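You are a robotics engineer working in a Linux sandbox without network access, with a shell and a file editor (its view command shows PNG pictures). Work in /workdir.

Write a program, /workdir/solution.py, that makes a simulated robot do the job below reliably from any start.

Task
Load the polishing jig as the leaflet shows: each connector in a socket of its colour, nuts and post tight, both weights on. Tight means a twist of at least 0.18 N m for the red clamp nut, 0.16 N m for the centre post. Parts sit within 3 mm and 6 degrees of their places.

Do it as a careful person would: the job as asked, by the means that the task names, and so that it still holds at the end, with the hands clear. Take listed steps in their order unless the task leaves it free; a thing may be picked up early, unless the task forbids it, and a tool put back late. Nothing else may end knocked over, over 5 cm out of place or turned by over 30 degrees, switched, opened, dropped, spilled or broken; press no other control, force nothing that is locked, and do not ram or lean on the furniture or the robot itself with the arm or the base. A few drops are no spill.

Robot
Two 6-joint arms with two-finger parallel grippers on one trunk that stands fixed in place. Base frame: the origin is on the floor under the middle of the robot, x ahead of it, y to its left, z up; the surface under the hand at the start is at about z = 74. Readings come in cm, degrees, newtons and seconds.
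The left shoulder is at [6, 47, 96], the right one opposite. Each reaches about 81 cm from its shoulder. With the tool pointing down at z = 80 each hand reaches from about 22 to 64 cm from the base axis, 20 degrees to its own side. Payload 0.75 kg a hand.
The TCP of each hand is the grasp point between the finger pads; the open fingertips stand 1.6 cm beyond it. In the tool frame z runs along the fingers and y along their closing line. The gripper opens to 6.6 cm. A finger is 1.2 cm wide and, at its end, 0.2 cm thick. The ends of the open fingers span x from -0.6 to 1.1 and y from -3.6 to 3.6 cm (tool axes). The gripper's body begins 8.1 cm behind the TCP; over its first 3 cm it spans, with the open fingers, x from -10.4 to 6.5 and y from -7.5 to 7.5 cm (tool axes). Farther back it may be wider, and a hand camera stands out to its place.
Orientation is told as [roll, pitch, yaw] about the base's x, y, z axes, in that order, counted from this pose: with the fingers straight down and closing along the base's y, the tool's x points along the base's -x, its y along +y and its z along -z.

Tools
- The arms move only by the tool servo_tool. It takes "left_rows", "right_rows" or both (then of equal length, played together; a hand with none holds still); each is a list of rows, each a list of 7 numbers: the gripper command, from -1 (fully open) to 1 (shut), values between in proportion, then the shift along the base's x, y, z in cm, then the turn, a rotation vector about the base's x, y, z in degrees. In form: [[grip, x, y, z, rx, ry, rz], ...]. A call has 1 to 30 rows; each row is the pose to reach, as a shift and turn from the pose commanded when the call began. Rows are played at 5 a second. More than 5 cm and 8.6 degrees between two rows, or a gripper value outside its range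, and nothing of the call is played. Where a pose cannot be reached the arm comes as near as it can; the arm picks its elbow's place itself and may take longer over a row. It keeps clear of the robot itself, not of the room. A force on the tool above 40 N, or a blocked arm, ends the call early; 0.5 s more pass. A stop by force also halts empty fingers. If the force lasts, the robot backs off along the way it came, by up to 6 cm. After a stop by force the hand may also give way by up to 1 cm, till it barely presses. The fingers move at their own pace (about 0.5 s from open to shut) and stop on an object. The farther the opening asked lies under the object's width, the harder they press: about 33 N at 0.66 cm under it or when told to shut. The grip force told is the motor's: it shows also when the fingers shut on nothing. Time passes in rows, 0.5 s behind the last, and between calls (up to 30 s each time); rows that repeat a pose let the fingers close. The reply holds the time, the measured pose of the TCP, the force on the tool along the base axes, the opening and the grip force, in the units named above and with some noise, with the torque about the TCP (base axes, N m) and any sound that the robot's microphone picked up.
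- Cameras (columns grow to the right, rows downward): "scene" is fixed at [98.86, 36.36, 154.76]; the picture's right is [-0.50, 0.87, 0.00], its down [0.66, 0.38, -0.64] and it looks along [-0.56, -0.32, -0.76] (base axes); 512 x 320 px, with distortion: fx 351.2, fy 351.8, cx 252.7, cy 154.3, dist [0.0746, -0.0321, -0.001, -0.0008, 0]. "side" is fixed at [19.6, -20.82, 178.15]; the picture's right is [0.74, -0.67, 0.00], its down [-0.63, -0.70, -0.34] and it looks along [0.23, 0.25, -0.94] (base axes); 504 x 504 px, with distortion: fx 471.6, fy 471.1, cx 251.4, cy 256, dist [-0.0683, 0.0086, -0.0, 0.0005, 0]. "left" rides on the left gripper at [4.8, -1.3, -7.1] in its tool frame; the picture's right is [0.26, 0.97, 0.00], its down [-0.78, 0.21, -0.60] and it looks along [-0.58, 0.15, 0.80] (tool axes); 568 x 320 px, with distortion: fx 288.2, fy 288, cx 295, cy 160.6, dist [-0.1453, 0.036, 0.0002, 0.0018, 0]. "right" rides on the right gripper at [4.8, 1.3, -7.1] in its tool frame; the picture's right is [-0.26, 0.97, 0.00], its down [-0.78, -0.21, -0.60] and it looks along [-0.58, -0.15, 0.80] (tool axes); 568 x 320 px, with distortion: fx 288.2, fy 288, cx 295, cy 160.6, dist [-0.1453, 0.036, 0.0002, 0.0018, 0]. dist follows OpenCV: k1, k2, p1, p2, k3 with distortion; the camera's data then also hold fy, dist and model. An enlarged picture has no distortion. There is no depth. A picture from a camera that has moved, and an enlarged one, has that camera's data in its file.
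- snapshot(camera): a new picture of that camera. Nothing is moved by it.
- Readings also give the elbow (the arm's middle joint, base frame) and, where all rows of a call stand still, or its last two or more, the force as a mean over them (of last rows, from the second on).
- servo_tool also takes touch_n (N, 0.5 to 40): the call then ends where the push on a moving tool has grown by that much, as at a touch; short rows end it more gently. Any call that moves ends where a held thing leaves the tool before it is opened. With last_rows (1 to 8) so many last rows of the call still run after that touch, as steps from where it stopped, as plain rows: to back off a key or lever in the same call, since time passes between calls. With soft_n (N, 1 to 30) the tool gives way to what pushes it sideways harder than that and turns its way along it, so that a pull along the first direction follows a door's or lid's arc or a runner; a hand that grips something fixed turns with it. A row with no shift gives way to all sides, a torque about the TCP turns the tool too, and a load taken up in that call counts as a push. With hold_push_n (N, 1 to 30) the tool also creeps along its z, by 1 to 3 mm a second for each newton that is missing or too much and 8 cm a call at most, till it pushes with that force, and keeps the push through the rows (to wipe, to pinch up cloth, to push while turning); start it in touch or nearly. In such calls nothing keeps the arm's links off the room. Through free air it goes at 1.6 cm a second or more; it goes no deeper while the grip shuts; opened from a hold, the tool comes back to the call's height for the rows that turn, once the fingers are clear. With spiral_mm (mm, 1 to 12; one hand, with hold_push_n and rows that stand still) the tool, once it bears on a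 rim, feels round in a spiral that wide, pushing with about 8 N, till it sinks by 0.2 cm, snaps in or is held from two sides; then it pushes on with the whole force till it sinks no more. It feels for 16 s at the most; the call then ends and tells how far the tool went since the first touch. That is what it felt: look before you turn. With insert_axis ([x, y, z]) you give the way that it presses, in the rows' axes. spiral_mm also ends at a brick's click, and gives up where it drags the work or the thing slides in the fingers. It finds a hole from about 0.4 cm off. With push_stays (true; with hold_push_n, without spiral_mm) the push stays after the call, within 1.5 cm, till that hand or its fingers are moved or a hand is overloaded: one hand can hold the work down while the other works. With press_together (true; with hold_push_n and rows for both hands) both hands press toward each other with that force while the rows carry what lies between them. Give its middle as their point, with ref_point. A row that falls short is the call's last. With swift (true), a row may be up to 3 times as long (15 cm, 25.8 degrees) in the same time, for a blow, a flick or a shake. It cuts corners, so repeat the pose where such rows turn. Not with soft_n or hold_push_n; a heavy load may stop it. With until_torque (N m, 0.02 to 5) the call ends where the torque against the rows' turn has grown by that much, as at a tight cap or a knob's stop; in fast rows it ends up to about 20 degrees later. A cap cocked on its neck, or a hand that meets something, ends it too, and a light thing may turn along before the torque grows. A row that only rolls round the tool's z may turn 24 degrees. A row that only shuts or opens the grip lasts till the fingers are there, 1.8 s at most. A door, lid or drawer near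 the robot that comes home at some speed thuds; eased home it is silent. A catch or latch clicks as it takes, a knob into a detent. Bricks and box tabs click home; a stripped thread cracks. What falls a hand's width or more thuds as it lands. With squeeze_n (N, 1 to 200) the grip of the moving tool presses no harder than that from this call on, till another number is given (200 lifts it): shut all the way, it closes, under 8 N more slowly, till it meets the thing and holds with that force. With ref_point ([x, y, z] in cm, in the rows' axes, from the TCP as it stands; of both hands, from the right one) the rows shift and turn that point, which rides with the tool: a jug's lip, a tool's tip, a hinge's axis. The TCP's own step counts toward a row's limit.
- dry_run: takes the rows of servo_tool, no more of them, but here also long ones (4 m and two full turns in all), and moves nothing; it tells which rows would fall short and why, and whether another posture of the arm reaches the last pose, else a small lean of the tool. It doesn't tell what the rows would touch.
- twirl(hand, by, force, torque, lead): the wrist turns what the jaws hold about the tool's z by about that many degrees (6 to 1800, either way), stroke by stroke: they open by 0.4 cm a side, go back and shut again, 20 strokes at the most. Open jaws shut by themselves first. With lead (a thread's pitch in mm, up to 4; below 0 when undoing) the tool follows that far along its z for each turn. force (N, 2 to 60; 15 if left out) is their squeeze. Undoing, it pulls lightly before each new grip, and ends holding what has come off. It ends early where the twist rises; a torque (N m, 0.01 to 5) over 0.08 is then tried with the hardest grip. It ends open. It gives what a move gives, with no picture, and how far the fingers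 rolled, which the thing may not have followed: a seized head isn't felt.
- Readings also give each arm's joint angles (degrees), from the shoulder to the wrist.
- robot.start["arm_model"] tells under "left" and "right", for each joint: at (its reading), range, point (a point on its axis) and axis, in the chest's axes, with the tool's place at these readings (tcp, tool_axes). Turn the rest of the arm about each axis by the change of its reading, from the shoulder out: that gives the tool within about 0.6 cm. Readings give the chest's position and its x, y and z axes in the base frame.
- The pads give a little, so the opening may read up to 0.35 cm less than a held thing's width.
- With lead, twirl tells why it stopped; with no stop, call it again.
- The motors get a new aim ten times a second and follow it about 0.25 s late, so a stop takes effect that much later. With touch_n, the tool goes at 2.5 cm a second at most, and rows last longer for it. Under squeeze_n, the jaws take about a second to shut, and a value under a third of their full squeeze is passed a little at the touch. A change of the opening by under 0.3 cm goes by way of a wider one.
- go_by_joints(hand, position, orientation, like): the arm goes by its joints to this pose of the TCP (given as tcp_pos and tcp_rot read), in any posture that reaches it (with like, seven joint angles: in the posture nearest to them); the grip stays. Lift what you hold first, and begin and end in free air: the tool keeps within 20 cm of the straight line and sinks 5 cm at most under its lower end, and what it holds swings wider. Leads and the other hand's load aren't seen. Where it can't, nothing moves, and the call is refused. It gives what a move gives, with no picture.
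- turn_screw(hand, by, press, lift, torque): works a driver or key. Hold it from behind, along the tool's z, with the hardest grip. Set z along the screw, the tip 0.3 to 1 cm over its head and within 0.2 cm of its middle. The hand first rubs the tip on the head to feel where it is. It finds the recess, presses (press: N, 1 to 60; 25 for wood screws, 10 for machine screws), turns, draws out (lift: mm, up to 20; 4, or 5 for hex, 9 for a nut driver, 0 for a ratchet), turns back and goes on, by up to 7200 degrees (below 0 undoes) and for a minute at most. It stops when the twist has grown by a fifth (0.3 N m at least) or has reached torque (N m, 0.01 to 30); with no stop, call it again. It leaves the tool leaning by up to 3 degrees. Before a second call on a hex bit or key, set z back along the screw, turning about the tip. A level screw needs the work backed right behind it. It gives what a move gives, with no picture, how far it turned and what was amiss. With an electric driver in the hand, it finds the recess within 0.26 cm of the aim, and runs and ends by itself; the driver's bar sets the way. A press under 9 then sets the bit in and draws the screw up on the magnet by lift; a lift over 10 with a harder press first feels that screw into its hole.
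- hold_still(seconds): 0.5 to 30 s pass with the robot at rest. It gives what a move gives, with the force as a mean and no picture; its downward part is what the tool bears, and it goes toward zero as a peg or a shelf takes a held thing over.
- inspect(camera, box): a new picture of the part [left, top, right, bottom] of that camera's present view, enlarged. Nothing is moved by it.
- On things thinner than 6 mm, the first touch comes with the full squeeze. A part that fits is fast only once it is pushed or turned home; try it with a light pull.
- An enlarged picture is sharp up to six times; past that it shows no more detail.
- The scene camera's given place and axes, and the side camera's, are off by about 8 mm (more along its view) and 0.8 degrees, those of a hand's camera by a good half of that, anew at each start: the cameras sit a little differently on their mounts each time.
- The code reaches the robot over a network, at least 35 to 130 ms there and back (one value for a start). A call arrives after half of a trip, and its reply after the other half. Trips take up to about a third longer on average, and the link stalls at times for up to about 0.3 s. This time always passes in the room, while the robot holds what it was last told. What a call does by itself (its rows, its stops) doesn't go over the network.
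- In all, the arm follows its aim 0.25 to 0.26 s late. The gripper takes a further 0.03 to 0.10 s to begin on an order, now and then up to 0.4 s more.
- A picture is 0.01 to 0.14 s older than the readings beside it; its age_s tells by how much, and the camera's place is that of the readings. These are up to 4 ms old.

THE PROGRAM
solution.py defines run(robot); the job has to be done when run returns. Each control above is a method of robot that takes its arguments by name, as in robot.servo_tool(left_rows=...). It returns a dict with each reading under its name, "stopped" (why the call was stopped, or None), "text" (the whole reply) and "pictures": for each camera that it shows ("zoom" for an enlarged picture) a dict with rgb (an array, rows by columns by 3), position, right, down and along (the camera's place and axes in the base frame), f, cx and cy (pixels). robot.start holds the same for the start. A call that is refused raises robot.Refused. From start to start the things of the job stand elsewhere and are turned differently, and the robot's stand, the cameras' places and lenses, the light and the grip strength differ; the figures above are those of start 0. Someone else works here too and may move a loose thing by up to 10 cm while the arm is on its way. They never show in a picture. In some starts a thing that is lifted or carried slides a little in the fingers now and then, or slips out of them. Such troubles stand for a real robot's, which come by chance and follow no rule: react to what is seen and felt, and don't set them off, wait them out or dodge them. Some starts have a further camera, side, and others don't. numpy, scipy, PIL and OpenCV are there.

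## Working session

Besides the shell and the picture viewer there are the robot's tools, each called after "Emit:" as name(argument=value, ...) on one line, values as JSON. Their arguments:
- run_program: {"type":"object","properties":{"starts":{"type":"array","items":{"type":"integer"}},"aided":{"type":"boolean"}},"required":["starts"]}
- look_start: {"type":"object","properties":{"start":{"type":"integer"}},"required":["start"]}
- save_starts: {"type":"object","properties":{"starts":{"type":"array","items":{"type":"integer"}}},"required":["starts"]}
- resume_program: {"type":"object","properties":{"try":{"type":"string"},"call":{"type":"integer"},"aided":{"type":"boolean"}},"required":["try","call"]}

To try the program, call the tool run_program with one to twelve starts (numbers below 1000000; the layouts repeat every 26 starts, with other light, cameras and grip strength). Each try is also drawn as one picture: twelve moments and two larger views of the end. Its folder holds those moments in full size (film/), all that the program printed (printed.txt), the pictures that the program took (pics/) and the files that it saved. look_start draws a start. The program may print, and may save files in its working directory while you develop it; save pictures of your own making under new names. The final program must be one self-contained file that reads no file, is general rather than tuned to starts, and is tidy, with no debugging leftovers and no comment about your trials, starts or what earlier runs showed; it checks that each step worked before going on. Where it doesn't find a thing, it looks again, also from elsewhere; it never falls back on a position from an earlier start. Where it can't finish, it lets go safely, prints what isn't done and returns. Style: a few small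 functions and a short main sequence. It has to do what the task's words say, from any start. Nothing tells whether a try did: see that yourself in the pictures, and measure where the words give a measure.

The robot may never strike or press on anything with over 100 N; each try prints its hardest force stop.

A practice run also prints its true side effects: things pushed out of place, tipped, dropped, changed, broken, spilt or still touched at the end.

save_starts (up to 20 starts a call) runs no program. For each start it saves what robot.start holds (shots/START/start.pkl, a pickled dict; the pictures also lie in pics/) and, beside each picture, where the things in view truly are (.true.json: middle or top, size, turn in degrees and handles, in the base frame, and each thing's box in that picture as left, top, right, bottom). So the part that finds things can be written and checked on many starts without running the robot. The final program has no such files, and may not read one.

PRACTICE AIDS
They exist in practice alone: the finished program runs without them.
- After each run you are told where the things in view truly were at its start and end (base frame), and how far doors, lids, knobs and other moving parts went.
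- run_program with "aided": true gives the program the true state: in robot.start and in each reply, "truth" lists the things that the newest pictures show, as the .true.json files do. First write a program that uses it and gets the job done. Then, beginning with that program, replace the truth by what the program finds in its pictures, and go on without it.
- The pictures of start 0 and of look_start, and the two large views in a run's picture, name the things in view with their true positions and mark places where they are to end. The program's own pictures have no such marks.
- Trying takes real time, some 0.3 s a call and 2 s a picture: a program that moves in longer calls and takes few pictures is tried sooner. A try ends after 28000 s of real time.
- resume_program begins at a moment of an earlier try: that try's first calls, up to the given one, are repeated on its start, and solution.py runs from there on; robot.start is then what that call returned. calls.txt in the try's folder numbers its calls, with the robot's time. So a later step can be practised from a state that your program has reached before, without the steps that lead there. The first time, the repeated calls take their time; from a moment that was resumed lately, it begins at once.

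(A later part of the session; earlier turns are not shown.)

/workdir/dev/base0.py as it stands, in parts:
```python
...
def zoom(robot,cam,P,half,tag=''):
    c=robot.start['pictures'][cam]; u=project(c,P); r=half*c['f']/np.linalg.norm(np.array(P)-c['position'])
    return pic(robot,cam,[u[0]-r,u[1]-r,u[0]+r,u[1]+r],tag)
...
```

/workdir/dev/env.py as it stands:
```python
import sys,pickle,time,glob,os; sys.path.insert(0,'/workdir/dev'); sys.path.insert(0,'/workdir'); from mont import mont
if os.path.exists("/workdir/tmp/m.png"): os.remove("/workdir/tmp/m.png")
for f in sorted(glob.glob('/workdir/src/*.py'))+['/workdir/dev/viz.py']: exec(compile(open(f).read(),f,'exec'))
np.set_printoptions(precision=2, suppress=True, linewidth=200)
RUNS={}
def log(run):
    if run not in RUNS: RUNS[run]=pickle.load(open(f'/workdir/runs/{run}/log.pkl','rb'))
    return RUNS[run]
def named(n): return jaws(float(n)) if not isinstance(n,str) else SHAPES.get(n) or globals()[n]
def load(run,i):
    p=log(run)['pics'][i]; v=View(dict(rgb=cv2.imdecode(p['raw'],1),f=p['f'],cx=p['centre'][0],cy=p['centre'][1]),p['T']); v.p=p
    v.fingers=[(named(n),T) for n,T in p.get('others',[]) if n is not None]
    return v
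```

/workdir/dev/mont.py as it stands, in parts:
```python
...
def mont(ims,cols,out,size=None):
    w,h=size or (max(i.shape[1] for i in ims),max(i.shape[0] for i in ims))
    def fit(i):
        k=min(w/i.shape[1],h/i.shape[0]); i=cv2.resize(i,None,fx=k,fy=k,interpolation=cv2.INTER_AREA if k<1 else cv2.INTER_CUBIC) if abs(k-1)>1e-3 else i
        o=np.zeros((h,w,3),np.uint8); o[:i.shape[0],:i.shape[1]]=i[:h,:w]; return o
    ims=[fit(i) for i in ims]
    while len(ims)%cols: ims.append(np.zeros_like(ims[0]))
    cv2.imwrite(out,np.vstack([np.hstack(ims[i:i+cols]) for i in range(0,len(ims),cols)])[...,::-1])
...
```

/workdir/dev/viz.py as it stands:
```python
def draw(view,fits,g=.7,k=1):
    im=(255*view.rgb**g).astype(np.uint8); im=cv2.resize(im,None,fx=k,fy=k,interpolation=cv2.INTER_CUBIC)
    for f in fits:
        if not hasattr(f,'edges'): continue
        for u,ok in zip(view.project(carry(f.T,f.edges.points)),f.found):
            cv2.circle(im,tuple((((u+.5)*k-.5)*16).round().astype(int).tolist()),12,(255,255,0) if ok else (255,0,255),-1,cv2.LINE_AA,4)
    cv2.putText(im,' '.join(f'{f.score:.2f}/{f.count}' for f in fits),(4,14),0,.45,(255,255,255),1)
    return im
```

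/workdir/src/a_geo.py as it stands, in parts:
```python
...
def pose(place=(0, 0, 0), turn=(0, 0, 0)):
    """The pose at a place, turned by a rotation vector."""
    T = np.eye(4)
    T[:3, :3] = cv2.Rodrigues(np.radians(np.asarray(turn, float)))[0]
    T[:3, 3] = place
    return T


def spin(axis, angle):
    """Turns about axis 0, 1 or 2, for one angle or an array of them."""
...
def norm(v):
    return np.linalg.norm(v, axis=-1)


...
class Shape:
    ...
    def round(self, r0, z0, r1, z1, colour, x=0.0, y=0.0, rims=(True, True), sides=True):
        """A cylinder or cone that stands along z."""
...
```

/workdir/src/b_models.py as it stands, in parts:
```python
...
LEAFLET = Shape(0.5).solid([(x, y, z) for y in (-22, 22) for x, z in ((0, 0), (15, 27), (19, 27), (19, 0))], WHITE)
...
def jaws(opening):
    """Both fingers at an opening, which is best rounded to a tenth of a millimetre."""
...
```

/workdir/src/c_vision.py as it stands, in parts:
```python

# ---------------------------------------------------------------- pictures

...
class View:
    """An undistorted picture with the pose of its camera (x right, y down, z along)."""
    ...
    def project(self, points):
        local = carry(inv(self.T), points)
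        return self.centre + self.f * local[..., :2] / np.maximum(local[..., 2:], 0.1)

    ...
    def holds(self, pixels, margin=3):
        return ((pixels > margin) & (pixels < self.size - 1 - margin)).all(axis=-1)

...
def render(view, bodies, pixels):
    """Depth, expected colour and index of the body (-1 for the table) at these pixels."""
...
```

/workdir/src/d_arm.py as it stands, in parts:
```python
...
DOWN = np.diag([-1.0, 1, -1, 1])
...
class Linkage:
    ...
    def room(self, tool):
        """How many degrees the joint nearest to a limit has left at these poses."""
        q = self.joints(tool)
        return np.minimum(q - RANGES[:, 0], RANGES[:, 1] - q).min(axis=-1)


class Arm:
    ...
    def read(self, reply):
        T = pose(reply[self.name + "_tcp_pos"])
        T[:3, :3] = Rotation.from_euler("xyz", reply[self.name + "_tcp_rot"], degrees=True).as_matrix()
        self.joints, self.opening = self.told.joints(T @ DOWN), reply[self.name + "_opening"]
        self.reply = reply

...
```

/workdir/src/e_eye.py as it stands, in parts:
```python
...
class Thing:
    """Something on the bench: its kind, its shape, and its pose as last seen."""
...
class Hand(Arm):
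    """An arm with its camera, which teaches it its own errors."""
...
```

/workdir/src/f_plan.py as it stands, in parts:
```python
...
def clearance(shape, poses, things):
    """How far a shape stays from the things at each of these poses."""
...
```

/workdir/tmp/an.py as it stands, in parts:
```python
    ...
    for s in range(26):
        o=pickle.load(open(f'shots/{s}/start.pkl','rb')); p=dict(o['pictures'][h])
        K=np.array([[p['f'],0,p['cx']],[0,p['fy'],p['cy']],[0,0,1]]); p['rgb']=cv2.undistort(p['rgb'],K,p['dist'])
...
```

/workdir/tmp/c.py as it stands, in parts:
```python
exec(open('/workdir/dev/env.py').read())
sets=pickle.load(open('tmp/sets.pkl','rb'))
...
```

Emit:
resume_program(try="022_start0", call=465, aided=true)

```text
start 0: the program ran to its end; ended at 1023 s after 245 calls; force stops 0; side effects: none; picture: runs/023_start0/film.png
truly, at the start (base frame, cm): blue stub connector middle [44.1, 27.7, 76.9], turned -92.0 degrees; blue stub connector middle [48.0, 24.0, 76.9], turned -92.0 degrees; clamp bar middle [26.8, 18.7, 74.4], turned -125.0 degrees; beige stub connector middle [44.0, 24.1, 76.9], turned -92.0 degrees; beige stub connector middle [48.2, 31.2, 76.9], turned -92.0 degrees; clamp bar middle [62.1, 34.4, 74.4], turned -115.0 degrees; teal stub connector middle [44.2, 31.3, 76.9], turned -92.0 degrees; teal stub connector middle [48.1, 27.6, 76.9], turned -92.0 degrees; clamp bar middle [59.2, 19.3, 74.4], turned 163.0 degrees; ring weight middle [61.5, -21.2, 74.7], turned -85.0 degrees; ring weight middle [53.3, -37.1, 74.7], turned 66.0 degrees; red clamp nut middle [61.9, -4.7, 75.4], turned 28.0 degrees; red clamp nut middle [43.1, -34.7, 75.4], turned -76.0 degrees; red clamp nut middle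 [55.7, -9.3, 75.4], turned -154.0 degrees; centre post middle [34.7, -21.3, 79.8], turned -75.0 degrees; connector rack middle [46.1, 27.7, 74.7], turned -92.0 degrees
truly, at the end (base frame, cm): blue stub connector middle [54.7, 0.0, 78.5], turned 89.0 degrees; blue stub connector middle [54.8, 3.8, 78.5], turned -92.0 degrees; clamp bar middle [54.8, 1.9, 79.1], turned -93.0 degrees; beige stub connector middle [50.8, 6.3, 78.5], turned 29.0 degrees; beige stub connector middle [47.5, 4.4, 78.5], turned 30.0 degrees; clamp bar middle [49.2, 5.3, 79.1], turned -150.0 degrees; teal stub connector middle [47.4, -0.3, 78.5], turned -31.0 degrees; teal stub connector middle [50.7, -2.3, 78.5], turned -31.0 degrees; clamp bar middle [49.0, -1.3, 79.1], turned 148.0 degrees; ring weight middle [61.5, -21.2, 74.7], turned -85.0 degrees; ring weight middle [53.3, -37.1, 74.7], turned 66.0 degrees; red clamp nut middle [61.9, -4.7, 75.4], turned 28.0 degrees; red clamp nut middle [49.0, -1.3, 80.9], turned 138.0 degrees; red clamp nut middle [55.7, -9.3, 75.4], turned -154.0 degrees; centre post middle [34.7, -21.3, 79.8], turned -75.0 degrees; jig plate middle [51.0, 2.0, 77.5], turned -91.0 degrees
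[]
   20 None 20.4 [ 0.04 -0.16  0.33] 2.43 []
   15 None 15.3 [ 0.08 -0.04  0.24] 2.43 []
   10 None 10.3 [0.08 0.   0.25] 2.43 []
   5 None 5.2 [ 0.15 -0.02  0.37] 2.43 []
   0 None 0.8 [ 0.16 -0.02  0.45] 2.43 []
   -5 None -4.5 [ 0.07 -0.01  0.34] 2.46 []
    #13 c185 nut 0.81/257 [ 0.03  0.03 -0.01 -0.04 -0.08  0.  ]
slow 3 [ 0.02  0.17 -0.  ]
closed [ 0.15  0.   -0.04]
   100 None 100.5 [-0.11  0.1   0.24] 2.43 []
   95 None 94.7 [-0.16  0.12  0.35] 2.43 []
   90 None 90.8 [-0.09  0.    0.39] 2.43 []
   85 None 84.8 [-0.11  0.2   0.4 ] 2.43 []
   80 None 80.2 [-0.05  0.2   0.21] 2.43 []
   75 None 75.3 [-0.01  0.16  0.15] 2.43 []
   70 None 70.2 [-0.03  0.16  0.3 ] 2.43 []
   65 None 64.8 [-0.07  0.18  0.41] 2.43 []
   60 None 59.7 [-0.01  0.2   0.32] 2.46 []
   55 None 55.0 [-0.03  0.22  0.19] 2.46 []
   50 None 50.0 [-0.04  0.14  0.19] 2.43 []
   45 None 45.2 [ 0.11 -0.03  0.27] 2.43 []
   40 None 40.0 [-0.02  0.13  0.37] 2.43 []
   35 None 35.0 [0.11 0.05 0.34] 2.46 []
   30 None 30.0 [-0.04 -0.11  0.25] 2.46 []
   25 None 24.8 [0.06 0.07 0.22] 2.43 []
   20 None 20.7 [ 0.08 -0.03  0.33] 2.43 []
   15 None 15.6 [ 0.04 -0.06  0.37] 2.43 []
   10 None 10.4 [ 0.09 -0.07  0.26] 2.43 []
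   5 None 5.3 [0.11 0.02 0.29] 2.43 []
   0 None 0.3 [ 0.14 -0.08  0.24] 2.43 []
   -5 None -4.8 [ 0.19 -0.05  0.35] 2.43 []
    #14 c213 nut 0.88/258 [-0.06 -0.03 -0.03 -0.08 -0.12  0.  ]
slow 4 [-0.04  0.14 -0.03]
closed [-0.19  0.13  0.1 ]
   100 None 99.9 [-0.03  0.13  0.35] 2.46 []
   95 None 95.6 [-0.04  0.14  0.32] 2.46 []
   90 None 90.5 [-0.09  0.06  0.21] 2.43 []
   85 None 85.8 [-0.03  0.1   0.3 ] 2.43 []
   80 None 80.3 [-0.05  0.13  0.41] 2.43 []
   75 None 74.9 [0.01 0.25 0.36] 2.43 []
   70 None 69.8 [-0.09  0.13  0.26] 2.46 []
   65 None 64.9 [-0.03  0.15  0.15] 2.43 []
   60 None 60.2 [-0.04  0.16  0.32] 2.43 []
   55 None 54.6 [0.01 0.26 0.37] 2.43 []
   50 None 49.9 [ 0.19 -0.12  0.23] 2.46 []
   45 None 45.5 [-0.09 -0.01  0.21] 2.43 []
   40 None 40.5 [ 0.02 -0.18  0.16] 2.43 []
   35 None 35.2 [ 0.16 -0.01  0.34] 2.43 []
   30 None 30.4 [-0.01 -0.09  0.35] 2.43 []
   25 None 25.7 [-0.03 -0.07  0.32] 2.46 []
   20 None 20.2 [-0.04 -0.12  0.13] 2.43 []
   15 None 15.1 [0.09 0.01 0.31] 2.43 []
   10 None 10.2 [ 0.15 -0.02  0.41] 2.43 []
   5 None 5.9 [ 0.04 -0.11  0.43] 2.43 []
   0 None 0.8 [ 0.05 -0.09  0.34] 2.46 []
   -5 None -4.3 [ 0.14 -0.03  0.2 ] 2.43 []
    #15 c245 nut 0.83/255 [ 0.02 -0.    0.02 -0.02  0.06 -0.  ]
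slow 5 [-0.02  0.14 -0.02]
```

```bash
cd /workdir; grep -v '#' runs/023_start0/printed.txt | cut -c1-200
```

```text
[(-30, -5.2), (-20, -0.7), (-10, 9.0), (0, 14.0), (10, 17.5), (20, 20.0), (30, 21.6), (40, 22.4), (50, 22.4), (60, 21.7), (70, 20.1), (80, 17.7), (90, 14.3), (100, 9.5), (110, 0.9), (120, -5.2), (130,
stroke 0 [0.04 0.17 0.36] None -4 [0.19 0.02 0.08] [-6.  -9.8  1.1] 2.43
stroke 1 [0.04 0.12 0.3 ] None -4 [-0.02 -0.03  0.04] [ -7.3 -10.8   2. ] 2.43
stroke 2 [0.02 0.19 0.31] None -5 [0.1  0.11 0.09] [-3.6 -7.8  0. ] 2.43
stroke 3 [-0.01  0.14  0.26] None -4 [0.17 0.06 0.06] [ -9.4 -11.    2.4] 2.43
stroke 4 [0.02 0.18 0.25] None -5 [0.27 0.01 0.04] [-6.9 -9.7  0.4] 2.43
stroke 5 [-0.01  0.14  0.2 ] None -4 [0.13 0.07 0.09] [-6.4 -9.   1.4] 2.43
stroke 6 [0.02 0.14 0.16] None -4 [0.07 0.08 0.09] [-5.8 -8.7  3. ] 2.46
stroke 7 [-0.01  0.17  0.16] None -5 [ 0.23 -0.04  0.03] [ -8.3 -11.6   2.4] 2.46
stroke 8 [0.06 0.17 0.13] None -4 [ 0.16 -0.01  0.07] [ -6.3 -10.    2.1] 2.46
CHECKPOINT near 71
closed [-0.08  0.03  0.05]
   100 None 100.2 [0.03 0.   0.08] 2.43 []
   95 None 95.0 [-0.09  0.25  0.07] 2.43 []
   90 None 90.3 [0.   0.01 0.08] 2.43 []
   85 None 85.1 [-0.14  0.25  0.06] 2.43 []
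   80 None 80.3 [-0.24  0.13  0.11] 2.43 []
   75 None 75.2 [-0.19  0.19  0.09] 2.43 []
   70 None 70.7 [-0.15  0.07  0.07] 2.43 []
   65 None 64.9 [0.   0.31 0.03] 2.43 []
   60 None 59.9 [-0.1   0.27  0.08] 2.43 []
   55 None 55.2 [-0.08  0.1   0.03] 2.43 []
   50 None 49.9 [-0.09  0.21  0.02] 2.43 []
   45 None 44.7 [ 0.12  0.07 -0.01] 2.43 []
   40 None 40.2 [-0.02 -0.11  0.04] 2.43 []
   35 None 34.9 [0.11 0.03 0.03] 2.43 []
   30 None 30.1 [ 0.19 -0.06  0.08] 2.43 []
   25 None 25.4 [ 0.09 -0.16  0.09] 2.43 []
   20 None 20.0 [0.24 0.01 0.08] 2.43 []
   15 None 15.3 [ 0.09 -0.1   0.08] 2.43 []
   10 None 10.7 [-0.08 -0.03  0.06] 2.43 []
   5 None 5.5 [-0.05 -0.09  0.05] 2.43 []
   0 None 0.5 [ 0.02 -0.1   0.06] 2.43 []
   -5 None -4.3 [ 0.07 -0.11  0.08] 2.43 []
slow 0 [0.06 0.18 0.06]
closed [-0.21  0.09  0.07]
   100 None 99.9 [-0.2   0.27  0.06] 2.43 []
   95 None 95.1 [0.03 0.16 0.12] 2.43 []
   90 None 90.7 [-0.21  0.11  0.1 ] 2.43 []
   85 None 85.3 [-0.21  0.19  0.08] 2.43 []
   80 None 80.2 [-0.18  0.25  0.13] 2.43 []
   75 None 75.3 [-0.21  0.12  0.08] 2.43 []
   70 None 70.8 [-0.13  0.03  0.09] 2.43 []
   65 None 65.3 [-0.12  0.28  0.07] 2.43 []
   60 None 60.6 [-0.24  0.1   0.05] 2.43 []
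   55 None 55.1 [-0.14  0.26  0.08] 2.43 []
   50 None 49.9 [-0.03  0.05  0.04] 2.43 []
   45 None 45.2 [-0.07  0.14  0.03] 2.43 []
   40 None 39.6 [0.19 0.06 0.01] 2.43 []
   35 None 35.1 [-0.05  0.02  0.06] 2.43 []
   30 None 30.4 [-0.12  0.03  0.06] 2.43 []
   25 None 25.1 [ 0.05 -0.07  0.07] 2.43 []
   20 None 20.3 [-0.08  0.02  0.06] 2.43 []
   15 None 15.4 [-0.05  0.03  0.08] 2.43 []
   10 None 10.6 [ 0.05 -0.15  0.09] 2.43 []
   5 None 5.7 [ 0.08 -0.14  0.08] 2.43 []
   0 None 0.2 [ 0.13 -0.11  0.09] 2.43 []
   -5 None -5.1 [ 0.13 -0.12  0.11] 2.43 []
slow 1 [0.02 0.12 0.02]
closed [ 0.   -0.09 -0.03]
   100 None 99.5 [-0.18  0.23  0.09] 2.43 []
   95 None 94.7 [-0.03  0.06  0.08] 2.43 []
   90 None 90.3 [-0.17  0.03  0.11] 2.43 []
   85 None 84.9 [0.12 0.1  0.08] 2.43 []
   80 None 79.9 [-0.09  0.31  0.09] 2.43 []
   75 None 75.4 [0.04 0.03 0.06] 2.43 []
   70 None 70.2 [-0.15  0.27  0.06] 2.43 []
   65 None 65.6 [-0.22  0.14  0.09] 2.43 []
   60 None 60.2 [-0.07  0.05 -0.02] 2.43 []
   55 None 55.2 [-0.19  0.12  0.04] 2.43 []
   50 None 50.5 [-0.1  -0.02  0.04] 2.43 []
   45 None 45.2 [ 0.06 -0.16  0.01] 2.43 []
   40 None 40.3 [ 0.   -0.15  0.01] 2.43 []
   35 None 34.9 [ 0.03 -0.07  0.  ] 2.43 []
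   30 None 30.1 [ 0.1  -0.15  0.02] 2.43 []
   25 None 25.3 [ 0.04 -0.08  0.09] 2.43 []
   20 None 20.5 [ 0.05 -0.13  0.08] 2.43 []
   15 None 15.7 [ 0.   -0.15  0.05] 2.43 []
   10 None 10.0 [ 0.27 -0.04  0.11] 2.43 []
   5 None 5.6 [ 0.02 -0.13  0.11] 2.43 []
   0 None 0.1 [0.28 0.   0.1 ] 2.43 []
   -5 None -3.9 [-0.08 -0.13  0.1 ] 2.43 []
slow 2 [-0.    0.14  0.01]
closed [ 0.1   0.05 -0.04]
   100 None 100.6 [0.03 0.08 0.08] 2.43 []
   95 None 95.4 [0.04 0.08 0.14] 2.43 []
   90 None 90.0 [0.01 0.12 0.12] 2.43 []
   85 None 85.2 [-0.09  0.37  0.16] 2.43 []
   80 None 80.3 [-0.16  0.27  0.14] 2.43 []
   75 None 75.3 [-0.17  0.27  0.2 ] 2.43 []
   70 None 70.4 [-0.17  0.24  0.24] 2.43 []
   65 None 65.1 [-0.1   0.27  0.26] 2.43 []
   60 None 60.4 [-0.05  0.19  0.3 ] 2.43 []
   55 None 54.9 [-0.17  0.24  0.32] 2.43 []
   50 None 50.1 [0.03 0.22 0.34] 2.43 []
   45 None 44.8 [0.01 0.06 0.23] 2.46 []
   40 None 40.3 [ 0.   -0.11  0.16] 2.43 []
   35 None 35.3 [ 0.06 -0.04  0.26] 2.43 []
   30 None 30.4 [0.16 0.06 0.37] 2.43 []
   25 None 25.6 [-0.02 -0.09  0.4 ] 2.43 []
   20 None 20.4 [ 0.04 -0.16  0.33] 2.43 []
   15 None 15.3 [ 0.08 -0.04  0.24] 2.43 []
   10 None 10.3 [0.08 0.   0.25] 2.43 []
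   5 None 5.2 [ 0.15 -0.02  0.37] 2.43 []
   0 None 0.8 [ 0.16 -0.02  0.45] 2.43 []
   -5 None -4.5 [ 0.07 -0.01  0.34] 2.46 []
slow 3 [ 0.02  0.17 -0.  ]
closed [ 0.15  0.   -0.04]
   100 None 100.5 [-0.11  0.1   0.24] 2.43 []
   95 None 94.7 [-0.16  0.12  0.35] 2.43 []
   90 None 90.8 [-0.09  0.    0.39] 2.43 []
   85 None 84.8 [-0.11  0.2   0.4 ] 2.43 []
   80 None 80.2 [-0.05  0.2   0.21] 2.43 []
   75 None 75.3 [-0.01  0.16  0.15] 2.43 []
   70 None 70.2 [-0.03  0.16  0.3 ] 2.43 []
   65 None 64.8 [-0.07  0.18  0.41] 2.43 []
   60 None 59.7 [-0.01  0.2   0.32] 2.46 []
   55 None 55.0 [-0.03  0.22  0.19] 2.46 []
   50 None 50.0 [-0.04  0.14  0.19] 2.43 []
   45 None 45.2 [ 0.11 -0.03  0.27] 2.43 []
   40 None 40.0 [-0.02  0.13  0.37] 2.43 []
   35 None 35.0 [0.11 0.05 0.34] 2.46 []
   30 None 30.0 [-0.04 -0.11  0.25] 2.46 []
   25 None 24.8 [0.06 0.07 0.22] 2.43 []
   20 None 20.7 [ 0.08 -0.03  0.33] 2.43 []
   15 None 15.6 [ 0.04 -0.06  0.37] 2.43 []
   10 None 10.4 [ 0.09 -0.07  0.26] 2.43 []
   5 None 5.3 [0.11 0.02 0.29] 2.43 []
   0 None 0.3 [ 0.14 -0.08  0.24] 2.43 []
   -5 None -4.8 [ 0.19 -0.05  0.35] 2.43 []
slow 4 [-0.04  0.14 -0.03]
closed [-0.19  0.13  0.1 ]
   100 None 99.9 [-0.03  0.13  0.35] 2.46 []
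   95 None 95.6 [-0.04  0.14  0.32] 2.46 []
   90 None 90.5 [-0.09  0.06  0.21] 2.43 []
   85 None 85.8 [-0.03  0.1   0.3 ] 2.43 []
   80 None 80.3 [-0.05  0.13  0.41] 2.43 []
   75 None 74.9 [0.01 0.25 0.36] 2.43 []
   70 None 69.8 [-0.09  0.13  0.26] 2.46 []
   65 None 64.9 [-0.03  0.15  0.15] 2.43 []
   60 None 60.2 [-0.04  0.16  0.32] 2.43 []
   55 None 54.6 [0.01 0.26 0.37] 2.43 []
   50 None 49.9 [ 0.19 -0.12  0.23] 2.46 []
   45 None 45.5 [-0.09 -0.01  0.21] 2.43 []
   40 None 40.5 [ 0.02 -0.18  0.16] 2.43 []
   35 None 35.2 [ 0.16 -0.01  0.34] 2.43 []
   30 None 30.4 [-0.01 -0.09  0.35] 2.43 []
   25 None 25.7 [-0.03 -0.07  0.32] 2.46 []
   20 None 20.2 [-0.04 -0.12  0.13] 2.43 []
   15 None 15.1 [0.09 0.01 0.31] 2.43 []
   10 None 10.2 [ 0.15 -0.02  0.41] 2.43 []
   5 None 5.9 [ 0.04 -0.11  0.43] 2.43 []
   0 None 0.8 [ 0.05 -0.09  0.34] 2.46 []
   -5 None -4.3 [ 0.14 -0.03  0.2 ] 2.43 []
slow 5 [-0.02  0.14 -0.02]
```

```bash
cd /workdir && cat > tmp/b.py <<'E'
exec(open('/workdir/dev/env.py').read())
ims=[]
for s in range(20):
    d=pickle.load(open(f'shots/{s}/start.pkl','rb')); p=d['pictures']['left' if s%2 else 'right']['rgb'].copy()
    cv2.putText(p,str(s),(4,24),0,.9,(255,255,255),2); ims.append(p)
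mont(ims,4,'/workdir/tmp/m.png',(426,240))
E
python3 tmp/b.py; cat dev/mont.py
```

```text
import sys,pickle,cv2,numpy as np
def mont(ims,cols,out,size=None):
    w,h=size or (max(i.shape[1] for i in ims),max(i.shape[0] for i in ims))
    def fit(i):
        k=min(w/i.shape[1],h/i.shape[0]); i=cv2.resize(i,None,fx=k,fy=k,interpolation=cv2.INTER_AREA if k<1 else cv2.INTER_CUBIC) if abs(k-1)>1e-3 else i
        o=np.zeros((h,w,3),np.uint8); o[:i.shape[0],:i.shape[1]]=i[:h,:w]; return o
    ims=[fit(i) for i in ims]
    while len(ims)%cols: ims.append(np.zeros_like(ims[0]))
    cv2.imwrite(out,np.vstack([np.hstack(ims[i:i+cols]) for i in range(0,len(ims),cols)])[...,::-1])
if __name__=='__main__':
    d=pickle.load(open(sys.argv[1]+'/log.pkl','rb'))
    idx=eval(sys.argv[2]); g=float(sys.argv[4]) if len(sys.argv)>4 else 1
    ims=[(255*(d['pics'][i]['rgb']/255.)**g).astype(np.uint8) for i in idx]
    mont(ims,int(sys.argv[3]),'tmp/m.png')
```

View /workdir/tmp/m.png

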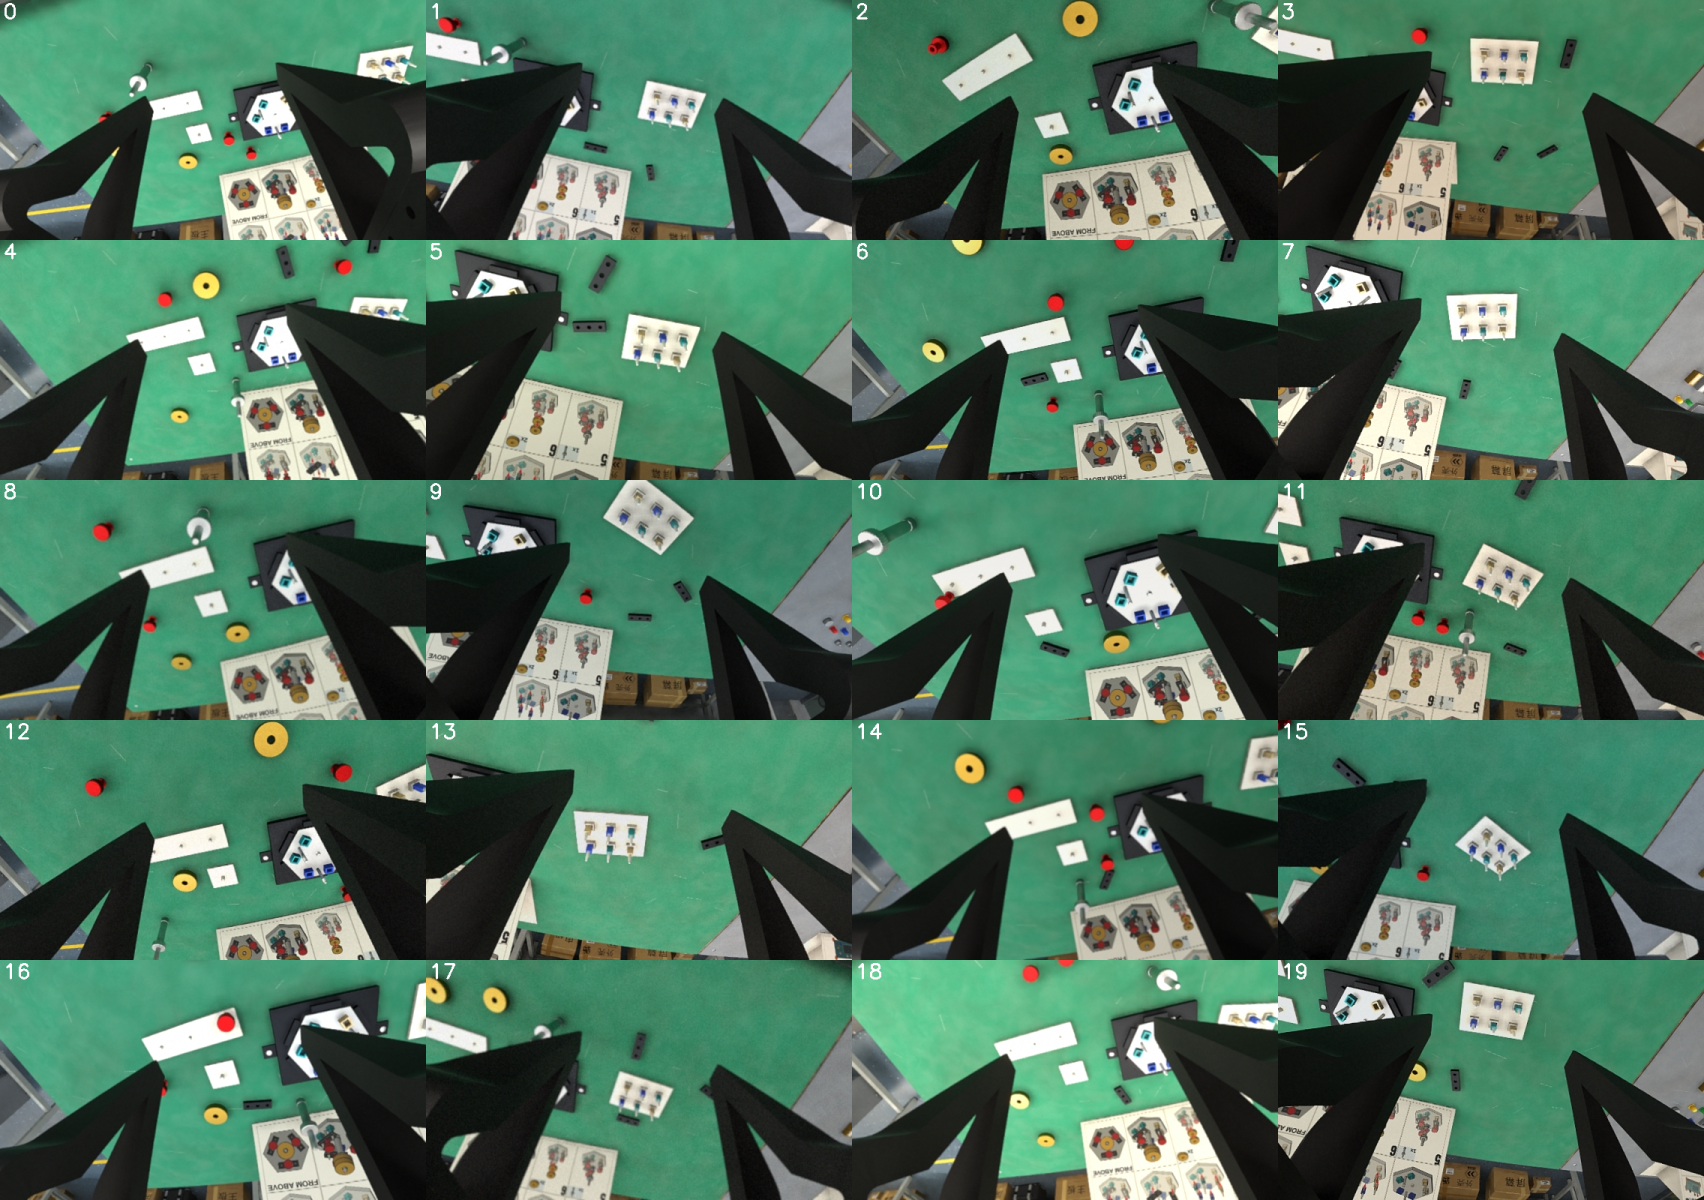

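```bash
cd /workdir && cat > tmp/b.py <<'E'
exec(open('/workdir/dev/env.py').read())
class Rb: start=pickle.load(open('shots/0/start.pkl','rb'))
H=[Hand(Rb,n) for n in('left','right')]
import json
print(json.load(open(glob.glob('runs/021_start0/pics/*zoom.json')[0])))
ims=[]
for h in H:
  for op in (0,6.6):
    v=View(dict(rgb=np.zeros((320,568,3),np.uint8),f=255,cx=295,cy=160),h.mount)
    px=np.mgrid[0:320:2,0:568:2][::-1].reshape(2,-1).T
    t=time.time(); d,c,w=render(v,[(jaws(op),np.eye(4))],px); print(time.time()-t,(w<0).mean())
    ims.append(np.dstack([(w<0).reshape(160,284).astype(np.uint8)*255]*3))
mont(ims,2,'/workdir/tmp/m.png',(568,320))
for h in H[1:]:
  for z in (98,104,110):
    for x,y in ((28,-5),(28,-25),(30,-44),(42,-5),(42,-25),(42,-44),(55,-25),(55,-44)):
        hd=np.degrees(np.arctan2(y+47,x-6))
        print(z,x,y,[[s for s in range(-40,30,5) if h.true.room(pose((x,y,z))@spin(2,a)@spin(1,-s)@DOWN)>2][:1] for a in (-60,-30,0,30,60)])
E
python3 tmp/b.py
```

```text
{'position': [44.86, -44.74, 88.13], 'right': [-0.9836, -0.011, 0.1801], 'down': [0.1509, 0.4967, 0.8547], 'along': [-0.0989, 0.8678, -0.4869], 'f': 836.3, 'cx': 296.9, 'cy': 484.4, 'age_s': 0.017}
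0.043119192123413086 0.5217649647887324
0.036971092224121094 0.6673195422535211
0.0310516357421875 0.5235695422535211
0.03359365463256836 0.6872359154929577
98 28 -5 [[-40], [-40], [-40], [-20], [-15]]
98 28 -25 [[-40], [-40], [-40], [-40], [-40]]
98 30 -44 [[-40], [-40], [-40], [-40], [-40]]
98 42 -5 [[-40], [-15], [0], [0], [0]]
98 42 -25 [[-40], [-40], [-30], [-25], [-30]]
98 42 -44 [[-40], [-40], [-35], [-35], [-40]]
98 55 -25 [[-40], [-10], [-5], [-5], [-5]]
98 55 -44 [[-35], [-15], [-15], [-15], [-25]]
104 28 -5 [[-40], [-40], [-20], [-10], [-10]]
104 28 -25 [[-40], [-40], [-35], [-25], [-25]]
104 30 -44 [[-40], [-35], [-30], [-35], [-40]]
104 42 -5 [[-40], [25], [10], [5], [5]]
104 42 -25 [[-40], [-35], [-20], [-15], [-20]]
104 42 -44 [[-40], [-25], [-20], [-25], [-40]]
104 55 -25 [[5], [5], [5], [5], [5]]
104 55 -44 [[-15], [-10], [-5], [-5], [-15]]
110 28 -5 [[-40], [-40], [0], [0], [0]]
110 28 -25 [[-40], [-40], [-20], [-15], [-15]]
110 30 -44 [[-35], [-20], [-15], [-15], [-25]]
110 42 -5 [[-40], [], [25], [15], [15]]
110 42 -25 [[-40], [-15], [-5], [-5], [-5]]
110 42 -44 [[-25], [-15], [-10], [-10], [-20]]
110 55 -25 [[], [20], [15], [10], [15]]
110 55 -44 [[5], [5], [5], [5], [5]]
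```

View /workdir/tmp/m.png

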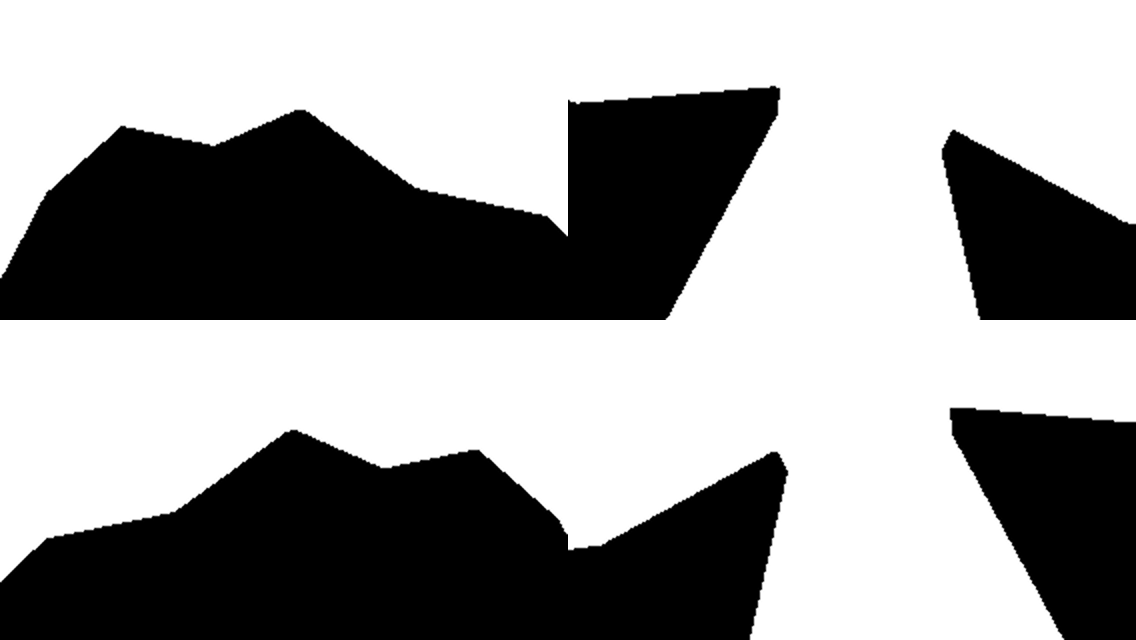

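```bash
cd /workdir && cat > tmp/b.py <<'E'
exec(open('/workdir/dev/env.py').read())
class Rb: start=pickle.load(open('shots/0/start.pkl','rb'))
H=[Hand(Rb,n) for n in('left','right')]
cells=np.array([(x,y,74) for x in np.arange(24,79,3) for y in np.arange(-57,58,3) if not (x>68 and abs(y)<21)])
ring=np.array([(0,0,0),(3.5,0,0),(-3.5,0,0),(0,3.5,0),(0,-3.5,0),(0,0,4)])
leaf=Thing('l',LEAFLET,pose((66,0,74)))
def cover(h,T):
    v=View(dict(rgb=np.zeros((320,568,3),np.uint8),f=275,cx=295,cy=160),T@h.mount)
    P=(cells[:,None]+ring).reshape(-1,3); px=v.project(P)
    ok=(v.holds(px)&(render(v,[(jaws(6.6),T)],px)[2]<0)).reshape(len(cells),-1).all(1)
    ok&=render(v,[(LEAFLET,pose((69,0,74)))],v.project(cells))[2]<0
    d=v.T[:3,3]-cells
    return ok&(d[:,2]/norm(d)>.6)
C=[];V=[]
for x,y,hd,sl in product((25,30,35,40,45,50),range(-55,1,5),range(-45,76,15),(0,10,20)):
    Ts=[pose((x,y*h.side,106))@spin(2,hd*h.side)@spin(1,-sl)@DOWN for h in H]
    if H[1].true.room(Ts[1])>6 and clearance(H[1].palm,Ts[1][None],[leaf])[0]>5:
        C.append((x,y,hd,sl)); V.append(sum(cover(h,T)*1 for h,T in zip(H,Ts)))
V=np.array(V); n=np.zeros(len(cells)); print(len(C))
for k in range(9):
    i=((V>0)*0.2**n).sum(1).argmax(); n+=V[i]; print(C[i],(n>0).mean().round(2),(n>1).mean().round(2))
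    if k in(3,5,8):
        for x in np.arange(78,23,-3): print(''.join(str(int(min(9,n[(cells[:,0]==x)&(cells[:,1]==y)].sum()))) for y in np.arange(57,-58,-3)))
E
python3 tmp/b.py
```

```text
1706
(30, -45, 75, 0) 0.59 0.01
(40, -10, -30, 0) 0.84 0.34
(25, -55, 75, 0) 0.94 0.54
(45, -25, -15, 0) 0.97 0.8
111122122221000000000000000122221222211
111222222222000000000000000222222222211
221223222222000000000000000222222322232
222233222222100000000000001222222332232
132333222222122011122111221222222333232
123333222232222112222211222232222333322
222333222234322222121222223332222333222
222223222334423310222013324433222322222
121123223344443222121222344443322321121
111122333444432222202222234444333221111
222222334443333222101222333344433222222
222223333333333221101122333333333322222
222333332333333311121113333332233333222
222233223333333211121112333333322332222
222222333333332221121122233333333222222
021223333333322221121122223333333322121
122222333333222221121122222333333222221
112222333321111221121122211123333222211
001222233211111110000011111112332222211
(25, -20, 30, 0) 0.99 0.89
(40, -30, -30, 0) 0.99 0.94
222233222221000000000000000122222333322
222333332222000000000000000222233333322
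332334332223000000000000000322233433343
333344332223100000000000002322233443343
243444332223234232344223432322233444343
234444332233334324444423443332233444433
344444332235444444343444444432333444443
344434333435645532444235546534333434444
243344334446655444343444556644433443343
223344444556543444424444345655444443332
234444545554444344323443444455545444442
224445554444444332323233444444455544432
223555554444444422242224444443455555332
223455444444444322222223444444444554422
333444544444443332121233344444445444333
132334344444433331121133334444443433232
233332333334333331121133333433333233332
223322333321112332121233311123333223322
112222233211111221222122111112332222322
(25, -5, -15, 0) 0.99 0.98
(35, -30, 60, 20) 0.99 0.99
(45, -30, -45, 10) 0.99 0.99
333333233343000000000000000343333334433
333433343344000000000000000443344334433
443444343444000000000000000444344444454
444455443444300000000000004444344554454
354555544445456454546445654544445555454
345555555555556546666645665555555555544
455555465457666666666666666654664555554
455545556657867755767557768756655545555
354456555668877667666766778866555654454
334455655668765677747776567866556554443
345555656665666577646775667566656555553
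235556555555577555646555776555555655542
334666554555567744464447765554455666443
334565444455555655444556555554444565533
444554544445554455444554455544445455444
243434344444544443565344445444443434343
344332333345444443444344444543333233443
345433444432223553242354422234444334543
233333344322222332323233222223443333443
```

```bash
cd /workdir && cat > tmp/b.py <<'E'
exec(open('/workdir/dev/env.py').read())
def tints(rgb):
    hue,sat,val=cv2.split(cv2.cvtColor(cv2.GaussianBlur(rgb,(0,0),.7),cv2.COLOR_RGB2HSV))
    mat=(np.abs(hue-150)<20)&(sat>.35)&(val>.2)
    h0,s0,v0=(np.median(c[mat]) for c in(hue,sat,val))
    val=val/v0; vivid=(sat>.45)&(val>.3)
    return (h0,s0,v0),{'red':vivid&(np.abs(hue-180)>160),'gold':(np.abs(hue-45)<20)&(sat>.27)&(val>.6),'blue':vivid&(np.abs(hue-232)<22),'teal':vivid&(np.abs(hue-h0-33)<17),'white':(sat<.27)&(val>.85),'black':(val<.55)&(sat*val<.17),'mat':(np.abs(hue-h0)<14)&(np.abs(sat-s0)<.17)&(val>.55)}
PAL=dict(mat=(0,90,0),red=(255,0,0),gold=(255,200,0),blue=(0,0,255),teal=(0,255,255),white=(255,255,255),black=(0,0,0))
ims=[]
for s in range(20):
    d=pickle.load(open(f'shots/{s}/start.pkl','rb')); p=d['pictures']['left' if s%2 else 'right']['rgb']
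    st,t=tints(p.astype(np.float32)/255); print(np.array(st),end=' '); o=np.full_like(p,(200,0,200))
    for k,c in PAL.items(): o[t[k]]=c
    ims.append(o)
mont(ims,4,'/workdir/tmp/m.png',(426,240))
E
python3 tmp/b.py
```

```text
[151.25   0.53   0.66] [156.8    0.54   0.59] [149.01   0.52   0.48] [145.     0.5    0.52] [149.98   0.53   0.68] [148.69   0.53   0.62] [151.41   0.53   0.55] [149.7    0.51   0.65] [152.85   0.54   0.57] [155.47   0.56   0.51] [152.58   0.53   0.57] [149.09   0.53   0.53] [152.33   0.54   0.54] [149.35   0.5    0.62] [151.29   0.53   0.54] [158.26   0.56   0.52] [154.86   0.54   0.62] [151.37   0.54   0.53] [146.82   0.49   0.76] [150.68   0.53   0.54] 
```

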